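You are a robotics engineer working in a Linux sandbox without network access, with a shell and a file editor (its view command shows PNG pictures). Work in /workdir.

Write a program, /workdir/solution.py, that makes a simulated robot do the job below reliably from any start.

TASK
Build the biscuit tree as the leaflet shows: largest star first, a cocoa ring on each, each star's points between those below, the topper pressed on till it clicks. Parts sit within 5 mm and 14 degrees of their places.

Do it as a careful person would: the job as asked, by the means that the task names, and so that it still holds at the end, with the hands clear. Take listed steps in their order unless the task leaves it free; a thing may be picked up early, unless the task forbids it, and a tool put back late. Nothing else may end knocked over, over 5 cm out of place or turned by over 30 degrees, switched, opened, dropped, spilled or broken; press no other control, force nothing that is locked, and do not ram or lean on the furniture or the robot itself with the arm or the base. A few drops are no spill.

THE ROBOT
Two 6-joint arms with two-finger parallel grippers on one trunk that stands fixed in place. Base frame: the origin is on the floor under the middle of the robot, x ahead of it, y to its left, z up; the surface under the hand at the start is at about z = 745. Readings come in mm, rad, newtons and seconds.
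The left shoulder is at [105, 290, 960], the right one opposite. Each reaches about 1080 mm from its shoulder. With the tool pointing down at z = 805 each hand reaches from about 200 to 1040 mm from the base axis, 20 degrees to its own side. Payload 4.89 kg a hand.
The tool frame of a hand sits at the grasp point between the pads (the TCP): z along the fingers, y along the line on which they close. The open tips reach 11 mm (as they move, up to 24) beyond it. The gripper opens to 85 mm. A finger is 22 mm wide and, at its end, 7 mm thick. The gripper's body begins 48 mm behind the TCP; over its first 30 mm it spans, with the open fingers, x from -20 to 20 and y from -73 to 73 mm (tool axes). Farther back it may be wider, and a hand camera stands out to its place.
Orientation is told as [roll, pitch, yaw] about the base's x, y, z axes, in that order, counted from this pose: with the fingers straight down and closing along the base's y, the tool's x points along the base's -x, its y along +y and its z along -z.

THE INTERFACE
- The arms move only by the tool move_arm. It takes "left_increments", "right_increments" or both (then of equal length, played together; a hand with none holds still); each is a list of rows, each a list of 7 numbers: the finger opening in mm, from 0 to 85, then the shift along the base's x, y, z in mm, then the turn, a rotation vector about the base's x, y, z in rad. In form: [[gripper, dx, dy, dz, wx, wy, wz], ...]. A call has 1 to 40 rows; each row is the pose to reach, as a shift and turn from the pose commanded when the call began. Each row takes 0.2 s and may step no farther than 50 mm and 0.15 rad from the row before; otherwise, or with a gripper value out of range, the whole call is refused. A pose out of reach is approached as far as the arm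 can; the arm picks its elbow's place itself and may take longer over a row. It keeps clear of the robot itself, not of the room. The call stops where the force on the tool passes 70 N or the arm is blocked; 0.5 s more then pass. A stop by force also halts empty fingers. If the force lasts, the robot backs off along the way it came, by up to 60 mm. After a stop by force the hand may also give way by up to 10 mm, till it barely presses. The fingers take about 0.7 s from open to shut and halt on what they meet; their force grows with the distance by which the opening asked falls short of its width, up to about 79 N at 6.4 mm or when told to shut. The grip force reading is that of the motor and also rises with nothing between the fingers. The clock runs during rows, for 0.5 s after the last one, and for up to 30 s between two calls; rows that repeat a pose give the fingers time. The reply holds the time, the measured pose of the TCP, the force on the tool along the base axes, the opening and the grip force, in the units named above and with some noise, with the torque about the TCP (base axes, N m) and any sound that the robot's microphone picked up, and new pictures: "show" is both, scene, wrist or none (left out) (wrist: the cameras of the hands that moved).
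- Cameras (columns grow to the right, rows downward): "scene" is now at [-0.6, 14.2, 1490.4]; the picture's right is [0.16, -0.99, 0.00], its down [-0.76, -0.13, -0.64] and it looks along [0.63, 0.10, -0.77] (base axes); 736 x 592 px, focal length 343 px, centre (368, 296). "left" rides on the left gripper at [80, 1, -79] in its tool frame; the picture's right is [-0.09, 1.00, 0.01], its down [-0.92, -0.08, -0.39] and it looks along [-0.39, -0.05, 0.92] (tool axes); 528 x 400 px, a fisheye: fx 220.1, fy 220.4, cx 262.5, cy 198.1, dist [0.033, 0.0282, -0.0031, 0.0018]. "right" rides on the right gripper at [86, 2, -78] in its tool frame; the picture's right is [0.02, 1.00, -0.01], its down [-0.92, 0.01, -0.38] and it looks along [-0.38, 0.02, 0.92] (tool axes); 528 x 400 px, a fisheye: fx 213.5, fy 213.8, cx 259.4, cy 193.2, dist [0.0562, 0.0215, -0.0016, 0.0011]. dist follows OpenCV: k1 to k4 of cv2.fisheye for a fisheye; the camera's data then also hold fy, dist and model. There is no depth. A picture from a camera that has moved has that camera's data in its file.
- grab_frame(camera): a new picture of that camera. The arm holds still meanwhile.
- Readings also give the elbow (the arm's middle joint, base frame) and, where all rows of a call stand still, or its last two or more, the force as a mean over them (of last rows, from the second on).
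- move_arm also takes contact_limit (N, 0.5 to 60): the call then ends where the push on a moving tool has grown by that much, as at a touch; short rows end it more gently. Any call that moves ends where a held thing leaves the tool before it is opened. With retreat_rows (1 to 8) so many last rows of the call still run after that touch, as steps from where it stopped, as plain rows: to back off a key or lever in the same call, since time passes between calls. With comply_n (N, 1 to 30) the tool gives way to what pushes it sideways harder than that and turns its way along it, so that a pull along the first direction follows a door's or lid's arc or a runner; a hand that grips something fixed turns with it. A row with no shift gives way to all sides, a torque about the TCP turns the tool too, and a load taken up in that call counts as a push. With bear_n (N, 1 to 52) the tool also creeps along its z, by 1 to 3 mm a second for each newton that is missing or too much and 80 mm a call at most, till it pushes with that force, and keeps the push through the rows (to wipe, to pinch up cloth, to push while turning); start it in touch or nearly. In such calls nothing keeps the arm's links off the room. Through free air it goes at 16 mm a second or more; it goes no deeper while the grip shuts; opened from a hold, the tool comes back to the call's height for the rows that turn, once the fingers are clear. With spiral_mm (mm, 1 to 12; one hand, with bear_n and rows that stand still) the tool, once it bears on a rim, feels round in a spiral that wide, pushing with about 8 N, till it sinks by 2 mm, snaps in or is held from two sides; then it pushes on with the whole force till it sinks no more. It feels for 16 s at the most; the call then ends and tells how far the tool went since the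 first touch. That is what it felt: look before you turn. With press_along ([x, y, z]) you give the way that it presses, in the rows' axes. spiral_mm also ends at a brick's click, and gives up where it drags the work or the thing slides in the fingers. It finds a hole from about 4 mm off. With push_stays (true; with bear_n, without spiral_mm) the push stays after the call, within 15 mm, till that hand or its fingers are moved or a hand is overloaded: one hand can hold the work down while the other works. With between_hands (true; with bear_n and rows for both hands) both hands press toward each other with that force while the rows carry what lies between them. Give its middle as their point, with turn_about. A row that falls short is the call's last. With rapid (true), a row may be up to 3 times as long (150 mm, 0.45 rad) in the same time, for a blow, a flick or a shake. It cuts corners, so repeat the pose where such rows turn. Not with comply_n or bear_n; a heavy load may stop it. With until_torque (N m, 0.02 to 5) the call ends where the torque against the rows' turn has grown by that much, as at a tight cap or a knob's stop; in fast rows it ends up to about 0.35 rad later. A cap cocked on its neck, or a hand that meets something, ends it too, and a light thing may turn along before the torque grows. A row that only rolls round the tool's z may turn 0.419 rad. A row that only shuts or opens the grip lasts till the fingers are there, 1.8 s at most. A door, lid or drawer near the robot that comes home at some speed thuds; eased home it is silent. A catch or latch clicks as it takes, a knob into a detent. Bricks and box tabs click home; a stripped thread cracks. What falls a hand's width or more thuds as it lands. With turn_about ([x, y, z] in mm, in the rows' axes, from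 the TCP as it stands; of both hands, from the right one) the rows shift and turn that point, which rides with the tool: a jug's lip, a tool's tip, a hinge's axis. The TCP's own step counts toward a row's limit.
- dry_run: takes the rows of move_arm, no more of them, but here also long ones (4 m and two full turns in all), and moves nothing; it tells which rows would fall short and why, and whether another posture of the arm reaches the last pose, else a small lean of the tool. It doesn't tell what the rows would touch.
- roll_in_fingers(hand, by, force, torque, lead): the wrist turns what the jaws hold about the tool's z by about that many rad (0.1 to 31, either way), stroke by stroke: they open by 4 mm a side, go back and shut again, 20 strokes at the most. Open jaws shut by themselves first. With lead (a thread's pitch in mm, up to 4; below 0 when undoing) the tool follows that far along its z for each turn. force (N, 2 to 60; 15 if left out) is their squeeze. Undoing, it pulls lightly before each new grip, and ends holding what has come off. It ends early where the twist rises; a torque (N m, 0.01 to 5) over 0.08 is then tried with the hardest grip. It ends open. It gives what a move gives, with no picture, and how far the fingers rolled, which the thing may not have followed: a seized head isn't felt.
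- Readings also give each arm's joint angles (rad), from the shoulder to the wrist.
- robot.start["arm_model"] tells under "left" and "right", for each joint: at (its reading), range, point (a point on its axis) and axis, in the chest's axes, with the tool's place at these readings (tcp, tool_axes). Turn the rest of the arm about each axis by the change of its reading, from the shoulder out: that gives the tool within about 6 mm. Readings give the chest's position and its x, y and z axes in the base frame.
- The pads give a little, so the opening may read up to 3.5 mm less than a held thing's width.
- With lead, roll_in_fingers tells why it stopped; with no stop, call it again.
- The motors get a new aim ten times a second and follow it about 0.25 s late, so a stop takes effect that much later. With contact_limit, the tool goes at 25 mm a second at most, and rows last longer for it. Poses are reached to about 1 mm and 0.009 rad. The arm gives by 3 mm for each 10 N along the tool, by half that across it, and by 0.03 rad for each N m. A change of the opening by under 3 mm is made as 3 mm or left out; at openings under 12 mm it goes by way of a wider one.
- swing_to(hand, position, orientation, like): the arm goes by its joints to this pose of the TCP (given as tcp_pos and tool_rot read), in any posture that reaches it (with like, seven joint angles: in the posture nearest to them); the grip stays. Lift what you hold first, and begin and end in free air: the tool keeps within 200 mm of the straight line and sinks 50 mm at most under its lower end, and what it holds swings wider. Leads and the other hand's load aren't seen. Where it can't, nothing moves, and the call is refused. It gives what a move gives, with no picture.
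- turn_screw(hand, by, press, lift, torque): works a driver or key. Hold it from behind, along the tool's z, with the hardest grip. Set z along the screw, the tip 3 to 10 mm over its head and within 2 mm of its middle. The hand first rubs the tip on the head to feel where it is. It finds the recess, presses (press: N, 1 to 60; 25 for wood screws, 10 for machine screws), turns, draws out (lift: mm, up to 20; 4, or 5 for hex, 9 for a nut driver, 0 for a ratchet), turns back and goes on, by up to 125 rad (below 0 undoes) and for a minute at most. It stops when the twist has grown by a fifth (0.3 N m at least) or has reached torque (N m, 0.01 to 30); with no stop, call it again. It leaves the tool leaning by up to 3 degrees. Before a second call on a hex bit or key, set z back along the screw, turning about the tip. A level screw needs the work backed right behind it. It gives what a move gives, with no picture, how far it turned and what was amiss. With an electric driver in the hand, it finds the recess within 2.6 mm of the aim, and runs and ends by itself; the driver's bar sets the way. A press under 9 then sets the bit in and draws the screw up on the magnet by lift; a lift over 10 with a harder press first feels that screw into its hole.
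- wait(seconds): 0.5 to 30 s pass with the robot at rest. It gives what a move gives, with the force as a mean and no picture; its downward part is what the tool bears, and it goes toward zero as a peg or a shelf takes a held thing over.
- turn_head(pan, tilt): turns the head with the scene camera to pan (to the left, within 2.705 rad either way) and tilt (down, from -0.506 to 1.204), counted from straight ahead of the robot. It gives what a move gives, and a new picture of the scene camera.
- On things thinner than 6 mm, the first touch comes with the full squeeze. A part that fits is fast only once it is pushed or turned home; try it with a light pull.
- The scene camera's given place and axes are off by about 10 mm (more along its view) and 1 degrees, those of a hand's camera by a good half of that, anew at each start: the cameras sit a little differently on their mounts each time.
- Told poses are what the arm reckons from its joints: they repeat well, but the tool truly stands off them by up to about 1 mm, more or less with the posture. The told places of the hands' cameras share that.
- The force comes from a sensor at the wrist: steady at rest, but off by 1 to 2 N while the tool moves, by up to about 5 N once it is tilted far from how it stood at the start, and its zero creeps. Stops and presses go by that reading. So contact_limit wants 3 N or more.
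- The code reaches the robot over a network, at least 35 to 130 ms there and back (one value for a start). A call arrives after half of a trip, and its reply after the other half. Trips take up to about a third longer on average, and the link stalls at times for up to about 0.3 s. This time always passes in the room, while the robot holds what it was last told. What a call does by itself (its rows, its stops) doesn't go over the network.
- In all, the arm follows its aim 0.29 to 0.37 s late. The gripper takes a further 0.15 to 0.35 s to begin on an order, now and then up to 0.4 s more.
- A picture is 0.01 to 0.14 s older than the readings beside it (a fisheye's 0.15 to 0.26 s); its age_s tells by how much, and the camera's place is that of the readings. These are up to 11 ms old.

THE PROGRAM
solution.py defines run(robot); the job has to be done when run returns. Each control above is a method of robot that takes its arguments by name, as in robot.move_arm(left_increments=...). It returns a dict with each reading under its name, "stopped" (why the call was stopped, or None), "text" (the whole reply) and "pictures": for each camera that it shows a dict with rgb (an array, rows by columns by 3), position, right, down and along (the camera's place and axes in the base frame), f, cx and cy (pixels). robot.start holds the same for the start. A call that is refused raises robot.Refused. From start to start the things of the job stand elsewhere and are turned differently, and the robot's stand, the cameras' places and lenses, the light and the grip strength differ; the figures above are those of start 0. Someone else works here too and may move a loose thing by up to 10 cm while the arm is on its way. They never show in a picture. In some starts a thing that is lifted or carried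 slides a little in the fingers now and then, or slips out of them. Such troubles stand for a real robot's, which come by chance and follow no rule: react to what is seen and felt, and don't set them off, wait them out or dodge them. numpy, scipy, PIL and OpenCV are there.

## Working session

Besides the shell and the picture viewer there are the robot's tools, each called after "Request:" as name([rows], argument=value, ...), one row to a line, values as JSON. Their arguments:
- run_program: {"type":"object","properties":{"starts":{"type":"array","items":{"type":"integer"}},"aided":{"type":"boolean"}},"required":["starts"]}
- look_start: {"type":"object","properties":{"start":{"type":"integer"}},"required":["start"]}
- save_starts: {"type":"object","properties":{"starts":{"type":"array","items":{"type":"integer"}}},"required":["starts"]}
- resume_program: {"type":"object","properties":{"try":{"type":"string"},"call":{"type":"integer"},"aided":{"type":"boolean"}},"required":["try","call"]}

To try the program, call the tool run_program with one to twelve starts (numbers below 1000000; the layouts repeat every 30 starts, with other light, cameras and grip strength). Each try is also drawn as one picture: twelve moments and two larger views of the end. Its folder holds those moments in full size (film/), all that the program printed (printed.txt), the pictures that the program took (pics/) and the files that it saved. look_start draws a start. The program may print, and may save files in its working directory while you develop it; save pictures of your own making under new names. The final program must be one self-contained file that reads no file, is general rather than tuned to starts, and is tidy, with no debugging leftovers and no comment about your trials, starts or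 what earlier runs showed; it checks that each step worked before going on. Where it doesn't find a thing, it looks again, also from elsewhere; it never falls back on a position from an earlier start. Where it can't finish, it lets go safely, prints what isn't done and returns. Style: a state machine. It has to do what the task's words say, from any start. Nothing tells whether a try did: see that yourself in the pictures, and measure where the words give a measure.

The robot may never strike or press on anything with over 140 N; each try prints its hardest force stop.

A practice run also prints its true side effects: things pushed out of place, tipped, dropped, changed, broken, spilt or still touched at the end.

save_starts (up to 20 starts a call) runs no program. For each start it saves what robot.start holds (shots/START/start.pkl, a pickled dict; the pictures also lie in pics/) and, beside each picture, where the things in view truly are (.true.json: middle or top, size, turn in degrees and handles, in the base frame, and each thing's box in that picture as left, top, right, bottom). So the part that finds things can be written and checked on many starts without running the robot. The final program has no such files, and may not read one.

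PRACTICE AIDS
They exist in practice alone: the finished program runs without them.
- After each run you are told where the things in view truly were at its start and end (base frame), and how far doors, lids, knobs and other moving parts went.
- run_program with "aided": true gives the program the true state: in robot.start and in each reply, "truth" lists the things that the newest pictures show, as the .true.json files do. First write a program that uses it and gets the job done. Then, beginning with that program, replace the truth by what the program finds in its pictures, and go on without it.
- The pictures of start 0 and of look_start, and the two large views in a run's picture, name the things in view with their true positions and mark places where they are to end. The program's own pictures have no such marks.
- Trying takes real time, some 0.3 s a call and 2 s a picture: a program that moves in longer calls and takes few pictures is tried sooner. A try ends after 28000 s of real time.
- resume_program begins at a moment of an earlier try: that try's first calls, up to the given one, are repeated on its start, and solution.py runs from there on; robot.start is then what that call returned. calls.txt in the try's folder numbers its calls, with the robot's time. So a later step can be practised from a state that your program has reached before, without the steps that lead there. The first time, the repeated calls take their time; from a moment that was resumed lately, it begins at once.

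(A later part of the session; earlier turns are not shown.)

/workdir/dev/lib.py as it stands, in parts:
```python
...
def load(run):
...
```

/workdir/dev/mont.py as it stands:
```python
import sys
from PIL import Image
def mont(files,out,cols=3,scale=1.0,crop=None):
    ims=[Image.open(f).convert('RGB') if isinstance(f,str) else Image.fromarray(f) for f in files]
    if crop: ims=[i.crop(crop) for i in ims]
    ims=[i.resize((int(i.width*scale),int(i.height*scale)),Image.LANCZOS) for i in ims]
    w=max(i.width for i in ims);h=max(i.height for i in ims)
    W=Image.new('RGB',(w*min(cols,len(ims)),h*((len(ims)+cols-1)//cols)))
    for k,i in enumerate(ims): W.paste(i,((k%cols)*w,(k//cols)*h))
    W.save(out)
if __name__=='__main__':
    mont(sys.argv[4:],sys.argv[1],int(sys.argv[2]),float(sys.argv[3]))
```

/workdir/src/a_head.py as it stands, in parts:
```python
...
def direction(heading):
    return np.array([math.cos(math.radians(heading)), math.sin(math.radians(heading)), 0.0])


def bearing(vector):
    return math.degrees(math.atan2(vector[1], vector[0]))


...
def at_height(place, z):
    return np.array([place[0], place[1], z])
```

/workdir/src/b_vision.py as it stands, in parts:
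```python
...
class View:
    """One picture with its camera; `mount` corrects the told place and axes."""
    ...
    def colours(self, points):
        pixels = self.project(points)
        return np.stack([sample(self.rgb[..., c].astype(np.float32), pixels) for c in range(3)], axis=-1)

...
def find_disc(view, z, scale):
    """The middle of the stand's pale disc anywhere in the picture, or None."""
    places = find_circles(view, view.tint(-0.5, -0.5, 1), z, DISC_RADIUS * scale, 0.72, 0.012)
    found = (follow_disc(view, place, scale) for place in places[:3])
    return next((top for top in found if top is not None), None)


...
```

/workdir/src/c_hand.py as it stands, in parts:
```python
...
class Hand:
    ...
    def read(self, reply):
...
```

```bash
cd /workdir && ls runs/013_start2/film | tail -4; cat > dev/t6.py <<'E'
exec(open('/workdir/dev/lib.py').read())
ims=[]
for s in range(12):
    d=pickle.load(open(f'shots/{s}/start.pkl','rb')); T=json.load(open(f'shots/{s}/pics/000_scene.true.json'))['things']
    C=np.array([t['centre'] for t in T]); z=C[0,2]-42
    yaw=(bearing(C[1]-C[7])+bearing(C[9]-C[15]))/2-90
    v=View(d['pictures']['left']); disc=find_disc(v,z+19,1.0)
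    ex,ey=direction(yaw),direction(yaw+90); out=((C-disc)@ey).max()
    a,b=np.meshgrid(np.arange(out+400,out-300,-2.5),np.arange(600,-300,-2.5))
    G=at_height(disc,z)+a[...,None]*ey+b[...,None]*ex
    im=np.uint8(v.colours(G)); im[::40,:]=255; im[:,::40]=255; im[:,160]=[255,0,0]; ims.append(im); print(s,round(yaw,1),round(out),round(((C-disc)@ey).min()),end=' | ')
mont(ims,'v/m2.png',6,1.0)
E
python3 dev/t6.py
```

```text
08_207s.png
09_242s.png
10_291s.png
11_340s.png
0 9.1 423 -428 | 1 4.9 407 -361 | 2 12.6 471 -392 | 3 -4.5 393 -360 | 4 3.8 400 -302 | 5 -7.2 438 -362 | 6 8.7 424 -372 | 7 6.0 358 -368 | 8 5.1 421 -364 | 9 -5.8 440 -315 | 10 8.2 396 -376 | 11 10.5 377 -366 | 
```

View /workdir/v/m2.png

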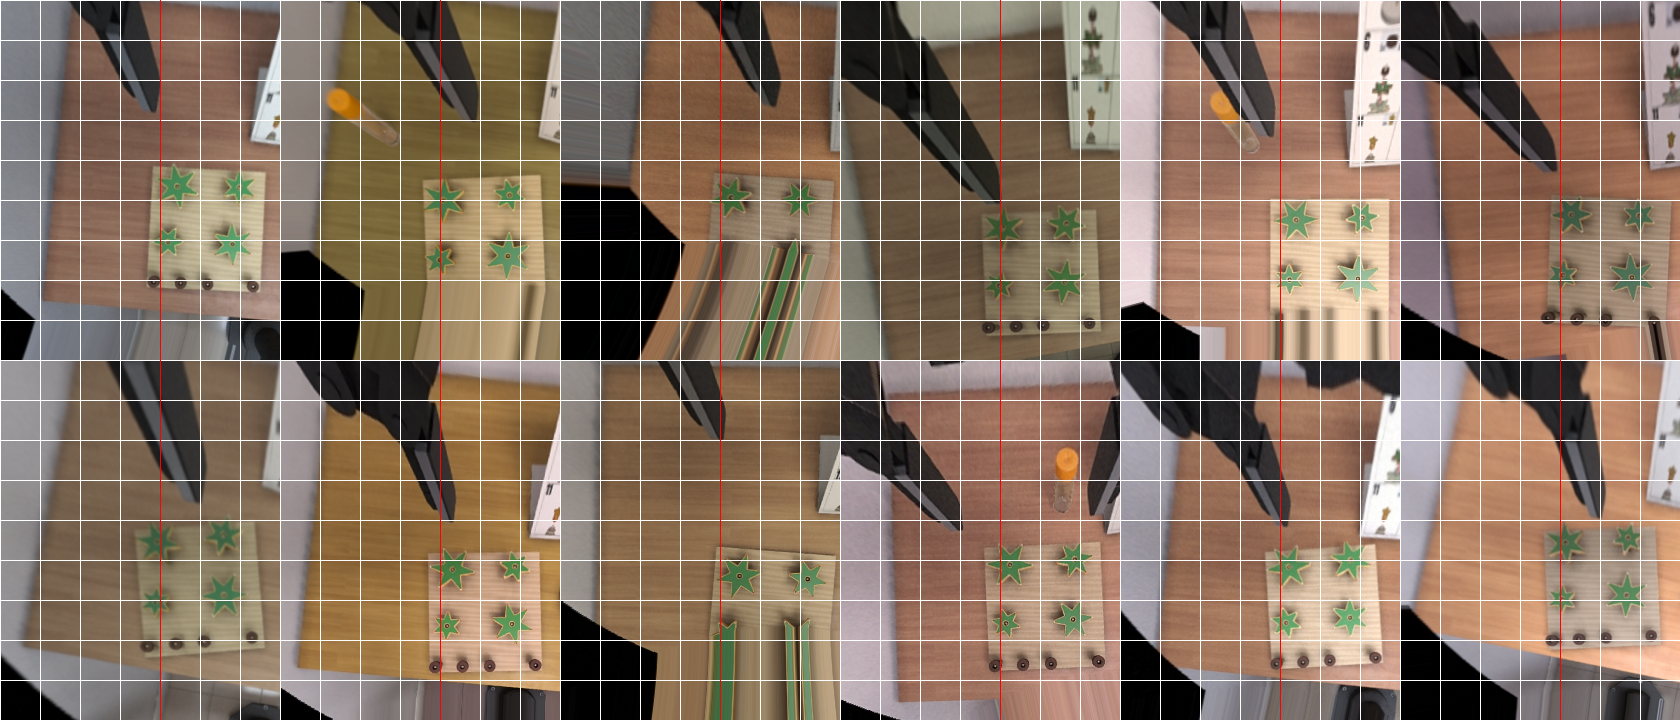

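```bash
cd /workdir && ls && cat mk.sh show.sh && wc -l src/* dev/* && cat src/a_head.py src/c_hand.py
```

```text
dev
mk.sh
pics
runs
shots
show.sh
solution.py
src
start0
v
#!/bin/bash
# mk.sh [dev files...]
cd /workdir; cat src/*.py "$@" > solution.py; python3 -c "import ast;ast.parse(open('solution.py').read())"; wc -l solution.py
#!/bin/bash
# show.sh run pattern
for d in runs/$1_start*; do echo "== $d"; grep -E '^ *[0-9.]+ #' $d/out.txt | grep -E "$2" | sed -E 's/ [+-][0-9.]+:0\.[01]\b//g; s/ +/ /g' | cut -c1-${3:-190}; done
   58 src/a_head.py
  354 src/b_vision.py
  143 src/c_hand.py
  389 src/e_build.py
   46 dev/base.py
   21 dev/cam.py
   19 dev/e1.py
   19 dev/e10.py
   27 dev/e2.py
   35 dev/e3.py
   28 dev/e4.py
   26 dev/e5.py
   16 dev/e6.py
   34 dev/e7.py
   26 dev/e8.py
   54 dev/e9.py
   37 dev/hook.py
   27 dev/lib.py
   12 dev/mont.py
   10 dev/t1.py
   16 dev/t2.py
   10 dev/t3.py
   38 dev/t4.py
   12 dev/t5.py
   12 dev/t6.py
   45 dev/trace.py
 1514 total
"""Builds the biscuit tree: stars from large to small, a ring on each, the topper last.

The hands lean so that their cameras look straight down past the fingertips. In that
attitude a biscuit can be held by its edge and carried all the way down the dowel.
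Lengths are in mm and angles in degrees.
"""
import math
from dataclasses import dataclass, replace
from enum import Enum, auto

import cv2
import numpy as np
from scipy.ndimage import map_coordinates
from scipy.optimize import least_squares, minimize
from scipy.spatial.transform import Rotation

UP = np.array([0.0, 0.0, 1.0])

# Proportions of the kit; the survey measures the scale that goes with them.
TIERS = 9
MEAN_STAR_SIZE = 23.87
THICKNESS = 8.6
RING_RADIUS = 12.9
HOLE_RADIUS = 5.2
DISC_RADIUS = 62.0
DISC_HEIGHT = 18.8
DOWEL_HEIGHT = 167.0
RACK_HEIGHT = 46.3
BOARD_HEIGHT = 9.3
SOCKET_RADIUS = 10.7
SOCKET_HEIGHT = 17.1
PLATE_MIDDLE = 29.7
PLATE_RADIUS = 17.9
PLATE_THICKNESS = 6.2
ROUGH_TABLE_Z = 745.0


def direction(heading):
    return np.array([math.cos(math.radians(heading)), math.sin(math.radians(heading)), 0.0])


def bearing(vector):
    return math.degrees(math.atan2(vector[1], vector[0]))


def wrap(angle, period=360.0):
    return (angle + period / 2) % period - period / 2


def apart(a, b):
    """Distance between two places as seen from above."""
    return math.hypot(a[0] - b[0], a[1] - b[1])


def at_height(place, z):
    return np.array([place[0], place[1], z])



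# ---------------------------------------------------------------- moving

FINGERS_DOWN = np.diag([-1.0, 1.0, -1.0])
WIDE_OPEN = 85.0
WRIST_LENGTH = 242.0
ROOM_TO_FOLD = 370.0
LEAST_JAW_STEP = 3.3


class Trouble(Exception):
    """A step did not go as it should."""


def attitude(heading, lean):
    """Tool axes with the fingers leaning toward `heading` and the camera on top."""
    return Rotation.from_euler("yz", [lean, heading - 180], degrees=True).as_matrix() @ FINGERS_DOWN


def finger_corner(gap):
    """The lowest corner of the leaning fingers, in the tool frame."""
    return np.array([-11.0, 0.0, math.sqrt(57.15 ** 2 - (gap / 2 - 5.7) ** 2) - 32.7])


class Hand:
    def __init__(self, robot, side):
        self.robot, self.side = robot, side
        self.outward = 1 if side == "left" else -1
        self.foot = np.add(robot.start["chest position"], robot.start["arm_model"][side]["point"][0])
        self.mount = np.zeros(6)
        self.opening = WIDE_OPEN
        self.read(robot.start)
        self.aimed_place, self.aimed_axes = self.place, self.axes
        self.heading, self.lean = (bearing(self.axes[:, 1]) + 90) % 360, 0.0

    def read(self, reply):
        self.place = np.array(reply[f"{self.side}_tcp_pos"], float)
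        self.axes = Rotation.from_euler("xyz", reply[f"{self.side}_tool_rot"]).as_matrix() @ FINGERS_DOWN
        self.force = np.array(reply[f"{self.side}_wrist_force"], float)
        self.gap = reply[f"{self.side}_finger_gap"]
        self.squeeze = reply[f"{self.side}_grasp_force"]
        self.stopped = reply["stopped"]
        self.heard = " ".join(line for line in reply["text"].splitlines() if line.startswith("heard"))

    def send(self, rows, **options):
        rows = [[float(value) for value in row] for row in rows]
        self.read(self.robot.move_arm(**{f"{self.side}_increments": rows}, **options))

    def inward(self, turn):
        """The heading that is turned by `turn` from straight ahead toward the other arm."""
        return 180 + self.outward * (180 - turn)

    def best_heading(self, place, lean, wished, first, step):
        """Of the headings `first` + n * `step`, one near `wished` that leaves the arm room to fold."""
        def cost(heading):
            wrist = place - WRIST_LENGTH * attitude(heading, lean)[:, 2]
            return abs(heading - wished) + max(0.0, ROOM_TO_FOLD - apart(wrist, self.foot))

        nearest = wished + wrap(first - wished, step)
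        return min((heading for heading in nearest + step * np.arange(-8, 9) if 30 < heading < 330), key=cost)

    def go(self, place, heading=None, lean=None, pace=45.0, **options):
        """Moves along a line, easing in and out; `pace` is the longest step. False if it was stopped."""
        shift = place - self.aimed_place
        begin = np.array([self.heading, self.lean])
        end = np.array([self.heading if heading is None else heading, self.lean if lean is None else lean])
        count = min(39, math.ceil(1.5 * max(np.linalg.norm(shift) / pace, np.linalg.norm(end - begin) / 7.0, 0.1)))
        rows = []
        for time in np.arange(1, count + 1) / count:
            share = time * time * (3 - 2 * time)
            turn = Rotation.from_matrix(attitude(*(begin + share * (end - begin))) @ self.aimed_axes.T)
            rows.append([self.opening, *(share * shift), *turn.as_rotvec()])
        self.send(rows + rows[-1:], **options)
        miss = self.place - place
        if not self.stopped and np.linalg.norm(miss) < 3:
            self.aimed_place, self.aimed_axes = place + 0.2 * miss, attitude(*end)
            self.heading, self.lean = end
            return True
        self.aimed_place = self.place
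        if np.linalg.norm(end - begin) > 0.1 or not self.stopped:
            self.aimed_axes = self.axes
            self.heading = (bearing(self.axes[:, 1]) + 90) % 360
            self.lean = math.degrees(math.atan2(self.axes[2, 0], -self.axes[2, 2]))
        if not options:
            raise Trouble(f"the {self.side} hand did not get where it was sent")
        return False

    def set_opening(self, opening, rows=1):
        self.opening = min(max(opening, 0.0), WIDE_OPEN)
        self.send([[self.opening, 0, 0, 0, 0, 0, 0]] * rows)

    def pinch(self, width, squeeze):
        """Closes on a brittle thing in steps finer than the jaws make in one go."""
        opening, last = width + 1.5, width - 4.0
        while opening > last:
            self.set_opening(opening + LEAST_JAW_STEP)
            self.set_opening(opening, rows=3)
            if self.squeeze >= squeeze:
                return True
            if self.squeeze > 0.5:
                last = max(last, opening - 0.7)
            opening -= 0.15 if self.squeeze > 0.5 else 0.45
        return self.squeeze >= 1.0

    def look(self):
        return View(self.robot.grab_frame(camera=self.side)["pictures"][self.side], self.mount)


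# ---------------------------------------------------------------- measuring the cameras

def group_sightings(views, z, scale):
    """Lists of (view, part) that show the same biscuit."""
    groups = []
    for view in views:
        for part in find_stars(view, z) + find_rings(view, z, scale):
            if apart(part.top, view.origin) > 1.3 * (view.origin[2] - z):
                continue
            same = [group for group in groups
                    if type(group[0][1]) is type(part) and apart(group[0][1].top, part.top) < 28]
            if same:
                same[0].append((view, part))
            else:
                groups.append([(view, part)])
    return [group for group in groups if len(group) > 1]


def adjust_mount(groups, mount, z):
    """The camera's mount and the biscuits' height that make all sightings agree, and the miss in pixels."""
    pixels = [[view.project(part.top) for view, part in group] for group in groups]
    views = {view for group in groups for view, _ in group}

    def misses(values):
        mounted = {view: View(view.picture, values[:6]) for view in views}
        return np.concatenate([mounted[view].project(at_height(place, values[6])) - pixel
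                               for group, seen, place in zip(groups, pixels, values[7:].reshape(-1, 2))
                               for (view, _), pixel in zip(group, seen)])

    slack = np.array([8.0, 8.0, 8.0, 0.012, 0.012, 0.012])
    values = np.concatenate([mount, [z], *(group[0][1].top[:2] for group in groups)])
    for loss in ("soft_l1", "cauchy"):
        values = least_squares(lambda trial: np.r_[misses(trial), 0.3 * trial[:6] / slack], values,
                               loss=loss, f_scale=0.5, x_scale="jac", max_nfev=30).x
    return values[:6], values[6], float(np.median(np.abs(misses(values))))
```

```bash
cd /workdir && cat src/b_vision.py
```

```text
# ---------------------------------------------------------------- seeing

class View:
    """One picture with its camera; `mount` corrects the told place and axes."""

    def __init__(self, picture, mount=np.zeros(6)):
        self.picture = picture
        self.rgb = picture["rgb"]
        axes = np.column_stack([picture[name] for name in ("right", "down", "along")])
        self.origin = np.asarray(picture["position"]) + axes @ mount[:3]
        self.axes = axes @ Rotation.from_rotvec(mount[3:]).as_matrix()
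        self.focal = np.array([picture["f"], picture.get("fy", picture["f"])])
        self.middle = np.array([picture["cx"], picture["cy"]]) - 0.5
        self.dist = picture["dist"] if picture.get("model") == "fisheye" else None

    def stretch(self, angle):
        return 1 + sum(k * angle ** (2 * i + 2) for i, k in enumerate(self.dist))

    def project(self, points):
        local = (np.asarray(points) - self.origin) @ self.axes
        if self.dist is None:
            return local[..., :2] / np.maximum(local[..., 2:], 1.0) * self.focal + self.middle
        off_axis = np.linalg.norm(local[..., :2], axis=-1, keepdims=True) + 1e-9
        angle = np.arctan2(off_axis, local[..., 2:])
        return local[..., :2] / off_axis * angle * self.stretch(angle) * self.focal + self.middle

    def rays(self, pixels):
        flat = (np.asarray(pixels, float) - self.middle) / self.focal
        radius = np.linalg.norm(flat, axis=-1, keepdims=True) + 1e-9
        angle = np.arctan(radius)
        if self.dist is not None:
            for _ in range(15):
                angle = radius / self.stretch(angle)
        return np.concatenate([flat / radius * np.sin(angle), np.cos(angle)], axis=-1) @ self.axes.T

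    def on_level(self, pixels, z):
        rays = self.rays(pixels)
        return self.origin + rays * (z - self.origin[2]) / np.minimum(rays[..., 2:], -1e-3)

    def mm_per_pixel(self, point):
        return np.linalg.norm(point - self.origin) / self.focal[0]

    def mix(self, red, green, blue):
        return self.rgb.astype(np.float32) @ np.float32([red, green, blue])

    def tint(self, red, green, blue):
        """A mix of the colours that does not depend on the brightness."""
        blurred = cv2.GaussianBlur(self.rgb.astype(np.float32), (0, 0), 0.7)
        return blurred @ np.float32([red, green, blue]) / (blurred.sum(axis=2) + 30)

    def colours(self, points):
        pixels = self.project(points)
        return np.stack([sample(self.rgb[..., c].astype(np.float32), pixels) for c in range(3)], axis=-1)

    def patches(self, mask, z):
        """Middle, area and outline of each patch of the mask, laid on the level z."""
        contours, family = cv2.findContours(mask.astype(np.uint8), cv2.RETR_CCOMP, cv2.CHAIN_APPROX_NONE)
        for index, contour in enumerate(contours):
            if family[0, index, 3] >= 0 or len(contour) < 16 or self.rays(contour[:, 0])[:, 2].max() > -0.4:
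                continue
            outline = self.on_level(contour[:, 0], z)
            moments = cv2.moments(outline[:, :2].astype(np.float32))
            if moments["m00"] > 50:
                middle = np.array([moments["m10"] / moments["m00"], moments["m01"] / moments["m00"], z])
                yield middle, moments["m00"], outline


def sample(field, pixels):
    return map_coordinates(field, [pixels[..., 1], pixels[..., 0]], order=1, mode="nearest")


def find_edges(view, field, points, outward, reach):
    """Where the field falls most steeply along each normal: pixel, normal and steepness."""
    pixels = view.project(points)
    normals = view.project(points + 0.1 * outward) - pixels
    normals /= np.linalg.norm(normals, axis=1, keepdims=True) + 1e-12
    reach = max(reach / view.mm_per_pixel(points.mean(axis=0)), 1.5)
    steps = np.arange(-reach, reach + 0.01, 0.1)
    line = pixels[:, None] + normals[:, None] * steps[None, :, None]
    fall = sum(sample(field, line - normals[:, None] * d) - sample(field, line + normals[:, None] * d)
               for d in (0.4, 0.7, 1.0)) / 3
    best = np.argmax(fall * (1 - 0.2 * (steps / max(reach, 4.0)) ** 2), axis=1)
    rows = np.arange(len(points))
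    inside = (best > 0) & (best < len(steps) - 1)
    return line[rows, best], normals, fall[rows, best] * inside


def fit_outline(view, field, outline, start, slack, reaches, least_fall):
    """Fits outline(values) -> (points, outward) to the edges of the field.

    `slack` tells how far each value may be off. Gives the values and the share of the
    outline that lies on an edge.
    """
    start, slack = np.asarray(start, float), np.asarray(slack, float)
    values = start
    for reach in reaches:
        found, normals, fall = find_edges(view, field, *outline(values), reach)
        strong = fall > max(least_fall, 0.25 * np.percentile(fall, 80))

        def misses(trial):
            return ((view.project(outline(trial)[0]) - found) * normals).sum(axis=1)

        values = least_squares(lambda trial: np.r_[misses(trial)[strong], 0.3 * (trial - start) / slack], values,
                               loss="cauchy", f_scale=0.3 * reach, max_nfev=15).x
    return values, float(np.mean(strong & (np.abs(misses(values)) < 0.9)))


@dataclass
class Star:
    """A star by its icing: middle, heading of a point, radii of points and notches."""
    top: np.ndarray
    yaw: float
    outer: float
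    inner: float
    slope: tuple = (0.0, 0.0)

    @property
    def size(self):
        return math.sqrt(abs(self.outer * self.inner))

    def outline(self):
        angles = np.radians(self.yaw + 30 * np.arange(13))
        radii = np.where(np.arange(13) % 2, self.inner, self.outer)
        corners = np.column_stack([radii * np.cos(angles), radii * np.sin(angles), np.zeros(13)])
        sides = np.diff(corners, axis=0)
        from_notch = np.linspace(0.12, 0.68, 7)
        shares = np.where(np.arange(12)[:, None] % 2, from_notch, 1 - from_notch)
        points = (corners[:12, None] + sides[:, None] * shares[..., None]).reshape(-1, 3)
        outward = np.repeat(np.cross(sides, UP) / np.linalg.norm(sides[0]), len(from_notch), axis=0)
        tipped = Rotation.from_rotvec([*self.slope, 0.0], degrees=True).as_matrix()
        return self.top + points @ tipped.T, outward @ tipped.T


@dataclass
class Ring:
    top: np.ndarray
    yaw: float = 0.0
    slope: tuple = (0.0, 0.0)


def icing(view):
    return view.mix(-1, 1, 0)


def find_stars(view, z):
    """The level stars in a picture, taking their tops to be at the height z."""
    greenness = view.tint(-1, 1, 0)
    stars = []
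    for middle, area, rim in (patch for level in (0.035, 0.07, 0.01) for patch in view.patches(greenness > level, z)):
        if not 150 < area < 4500 or any(apart(middle, known.top) < 25 for known in stars):
            continue
        spokes = (rim - middle) @ [1, 1j, 0]
        radii = np.abs(spokes)
        sixfold = np.mean((radii - radii.mean()) * np.exp(6j * np.angle(spokes)))
        if abs(sixfold) < 0.4 * radii.std():
            continue
        grown = area + len(rim) * view.mm_per_pixel(middle) ** 2 / 2
        outer = 1.1 * np.percentile(radii, 97) + 1
        star = measure_star(view, Star(middle, np.degrees(np.angle(sixfold)) / 6, outer, grown / (3 * outer)))
        stars += [star] if star else []
    return stars


def measure_star(view, rough):
    """Place, turn and shape of a level star whose height is known, or None."""
    def star(values):
        return Star(at_height(values, rough.top[2]), *values[2:])

    start = [*rough.top[:2], rough.yaw, rough.outer, rough.inner]
    values, share = fit_outline(view, icing(view), lambda v: star(v).outline(), start, 10.0, (3, 2, 1.2), 8)
    return star(values) if share > 0.7 else None


def follow_star(view, star):
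    """The pose of a star of known shape near where it is expected, or None."""
    def moved(values):
        return replace(star, top=values[:3], yaw=values[3], slope=tuple(values[4:]))

    best, best_share = None, 0.6
    for reaches in ((4, 3, 2, 1.2), (10, 8, 6, 5, 4, 3, 2, 1.2)):
        values, share = fit_outline(view, icing(view), lambda v: moved(v).outline(),
                                    [*star.top, star.yaw, *star.slope], [5, 5, 3, 10, 3, 3], reaches, 8)
        if share > best_share:
            best, best_share = moved(values), share
        if best_share > 0.75:
            break
    return best


CIRCLE = np.array([direction(a) for a in range(0, 360, 6)])


def drum_outline(view, top, radius, height, guess, spokes=CIRCLE):
    """The silhouette of an upright cylinder that stands near `guess`."""
    facing = spokes @ (view.origin - guess) > radius
    return top + radius * spokes - np.outer(facing, UP) * height, spokes


def find_circles(view, field, z, radius, bore, least):
    """Places on the level z, best first, where the field drops all round at the radius."""
    pitch = radius / 9
    reach = 1.6 * (view.origin[2] - z)
    x, y = np.meshgrid(*(np.arange(-reach, reach, pitch) + middle for middle in view.origin[:2]))
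    grid = np.stack([x, y, np.full_like(x, z)], axis=-1)
    plan = sample(field, view.project(grid))
    offsets = np.add.outer(1j * np.arange(-14, 15), np.arange(-14, 15)) / 9
    inside = (abs(offsets) > bore) & (abs(offsets) < 0.95)
    outside = (abs(offsets) > 1.1) & (abs(offsets) < 1.45)
    drops = []
    for turn in np.exp(2j * np.pi * np.arange(6) / 6):
        sector = abs(np.angle(offsets * turn)) < np.pi / 6
        kernel = (inside & sector) / np.sum(inside & sector) - (outside & sector) / np.sum(outside & sector)
        drops.append(cv2.filter2D(plan, -1, kernel))
    drops = np.sort(drops, axis=0)
    score = np.where(drops[1] > least, drops[:4].mean(axis=0), 0)
    peaks = (score == cv2.dilate(score, np.ones((21, 21), np.uint8))) & (score > least)
    return grid[peaks][np.argsort(-score[peaks])]


def follow_ring(view, ring, scale, spokes=CIRCLE):
    """The ring near where it is expected, or None; `spokes` point to the free parts of its rim."""
    def outline(values):
        return drum_outline(view, at_height(values, ring.top[2]), values[2], THICKNESS * scale, ring.top, spokes)

    radius = RING_RADIUS * scale
    darker, redder = view.mix(-0.4, -0.6, 0), view.mix(0.7, -1, 0)
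    for field in (darker, redder):
        values, share = fit_outline(view, field, outline, [*ring.top[:2], radius], [5, 5, 1], (5, 3, 1.5), 5)
        top = at_height(values, ring.top[2])
        if share > 0.55 and abs(values[2] / radius - 1) < 0.09 and is_cocoa(view, top, scale):
            return replace(ring, top=top)
    return None


def is_cocoa(view, top, scale):
    """Whether a ring's top face at this place is dark brown."""
    face = view.colours(top + 0.72 * RING_RADIUS * scale * CIRCLE)
    around = view.colours(top + 1.7 * RING_RADIUS * scale * CIRCLE)
    red, green, _ = np.median(face, axis=0)
    return red > 1.1 * green and np.percentile(face[:, 1], 65) < 0.8 * np.percentile(around[:, 1], 75)


def find_rings(view, z, scale):
    darkness = -np.log(view.mix(0.2, 0.8, 0) + 10)
    places = find_circles(view, darkness, z, RING_RADIUS * scale, 0.55, 0.1)
    return [ring for ring in (follow_ring(view, Ring(place), scale) for place in places[:25]) if ring]


def follow_disc(view, top, scale):
    """The middle of the stand's disc near `top`, or None."""
    def outline(values):
        return drum_outline(view, at_height(values, top[2]), values[2], DISC_HEIGHT * scale, top)

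    radius = DISC_RADIUS * scale
    rough, _ = fit_outline(view, view.tint(-1, 0, 1), outline, [*top[:2], radius], [20, 20, 0.1], (8, 4), 0.01)
    values, share = fit_outline(view, view.mix(-0.6, 0, 1), outline, [*rough[:2], radius], 5.0, (4, 2.5, 2), 6)
    return at_height(values, top[2]) if share > 0.4 and abs(values[2] / radius - 1) < 0.1 else None


def find_disc(view, z, scale):
    """The middle of the stand's pale disc anywhere in the picture, or None."""
    places = find_circles(view, view.tint(-0.5, -0.5, 1), z, DISC_RADIUS * scale, 0.72, 0.012)
    found = (follow_disc(view, place, scale) for place in places[:3])
    return next((top for top in found if top is not None), None)


@dataclass
class Topper:
    """The middle of its socket's mouth, and its axes: x across the plate, z toward the tip."""
    foot: np.ndarray
    turn: Rotation

    @property
    def axis(self):
        return self.turn.apply(UP)

    def pieces(self, scale):
        """Corners of the convex pieces: the socket and the five points."""
        rim = SOCKET_RADIUS * CIRCLE[::2]
        pieces = [np.concatenate([rim, rim + SOCKET_HEIGHT * UP])]
        radii = PLATE_RADIUS * np.array([0.59, 1, 1, 0.59, 0.1])
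        face = np.array([0, PLATE_THICKNESS / 2, 0])
        for point in range(5):
            angles = np.radians(72 * point + np.array([-36, -4.5, 4.5, 36, 180]))
            corners = np.column_stack([radii * np.sin(angles), 0 * radii, PLATE_MIDDLE + radii * np.cos(angles)])
            pieces.append(np.concatenate([corners + face, corners - face]))
        return [self.foot + self.turn.apply(scale * piece) for piece in pieces]


def yellowness(view):
    return view.tint(0.6, 0.4, -1)


class Silhouette:
    """The yellow patch that a picture shows at a place."""
    SPAN = 110

    def __init__(self, view, place):
        self.view = view
        self.corner = np.round(view.project(place)) - self.SPAN // 2
        field = cv2.getRectSubPix(yellowness(view), (self.SPAN, self.SPAN), tuple(self.corner + (self.SPAN - 1) / 2))
        radii = np.hypot(*(np.indices(field.shape) - self.SPAN // 2)) * view.mm_per_pixel(place)
        yellow, ground = np.percentile(field[radii < 12], 85), np.median(field[(radii > 20) & (radii < 35)])
        cover = np.clip((field - ground) / max(yellow - ground, 0.04) * 1.6 - 0.3, 0, 1)
        _, labels = cv2.connectedComponents((cover > 0.5).astype(np.uint8))
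        own = labels == 1 + np.argmax(np.bincount(labels[radii < 12], minlength=2)[1:])
        self.cover = cover * cv2.dilate(own.astype(np.uint8), np.ones((5, 5), np.uint8))

    def misses(self, pieces):
        drawn = np.zeros((4 * self.SPAN, 4 * self.SPAN), np.uint8)
        for piece in pieces:
            pixels = 16 * (4 * (self.view.project(piece) - self.corner) + 1.5)
            cv2.fillConvexPoly(drawn, cv2.convexHull(np.round(pixels).astype(np.int32)), 255, cv2.LINE_8, 4)
        drawn = cv2.resize(drawn, (self.SPAN, self.SPAN), interpolation=cv2.INTER_AREA) / 255
        return (cv2.GaussianBlur(drawn, (0, 0), 1.0) - self.cover).ravel()


def spot_toppers(view, z):
    """Places of yellow patches of about the topper's size, the yellowest first."""
    field = yellowness(view)
    places = []
    for level in np.arange(0.4, 0.15, -0.03):
        mask = cv2.morphologyEx((field > level).astype(np.uint8), cv2.MORPH_OPEN, np.ones((3, 3), np.uint8))
        for middle, area, _ in view.patches(mask, z):
            if 300 < area < 1500 and all(apart(middle, place) > 30 for place in places):
                places.append(middle)
    return places


def measure_topper(views, middle, scale):
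    """The topper near `middle`, standing or lying, from its silhouettes; or None."""
    silhouettes = [Silhouette(view, middle) for view in views]

    def posed(values, turn):
        turn = Rotation.from_rotvec(3 * values[3:], degrees=True) * turn
        return Topper(middle + values[:3] - turn.apply(21 * scale * UP), turn)

    def misses(values, turn):
        pieces = posed(values, turn).pieces(scale)
        return np.concatenate([silhouette.misses(pieces) for silhouette in silhouettes])

    def refine(values, turn, free, rounds):
        for _ in range(rounds):
            miss = misses(values, turn)
            slopes = np.column_stack([(misses(values + 0.5 * unit, turn) - misses(values - 0.5 * unit, turn))
                                      for unit in np.eye(6)[:free]])
            values = values - np.eye(6)[:, :free] @ np.linalg.solve(slopes.T @ slopes + np.eye(free), slopes.T @ miss)
        return np.abs(misses(values, turn)).sum(), values, turn

    turns = [(0, heading) for heading in range(0, 180, 20)] + [(100, heading) for heading in range(0, 360, 20)]
    trials = [refine(np.zeros(6), Rotation.from_euler("xz", turn, degrees=True), 3, 3) for turn in turns]
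    trials.sort(key=lambda trial: trial[0])
    miss, values, turn = min((refine(*trial[1:], 6, 15) for trial in trials[:4]), key=lambda trial: trial[0])
    return posed(values, turn) if miss < 0.2 * sum(silhouette.cover.sum() for silhouette in silhouettes) else None
```

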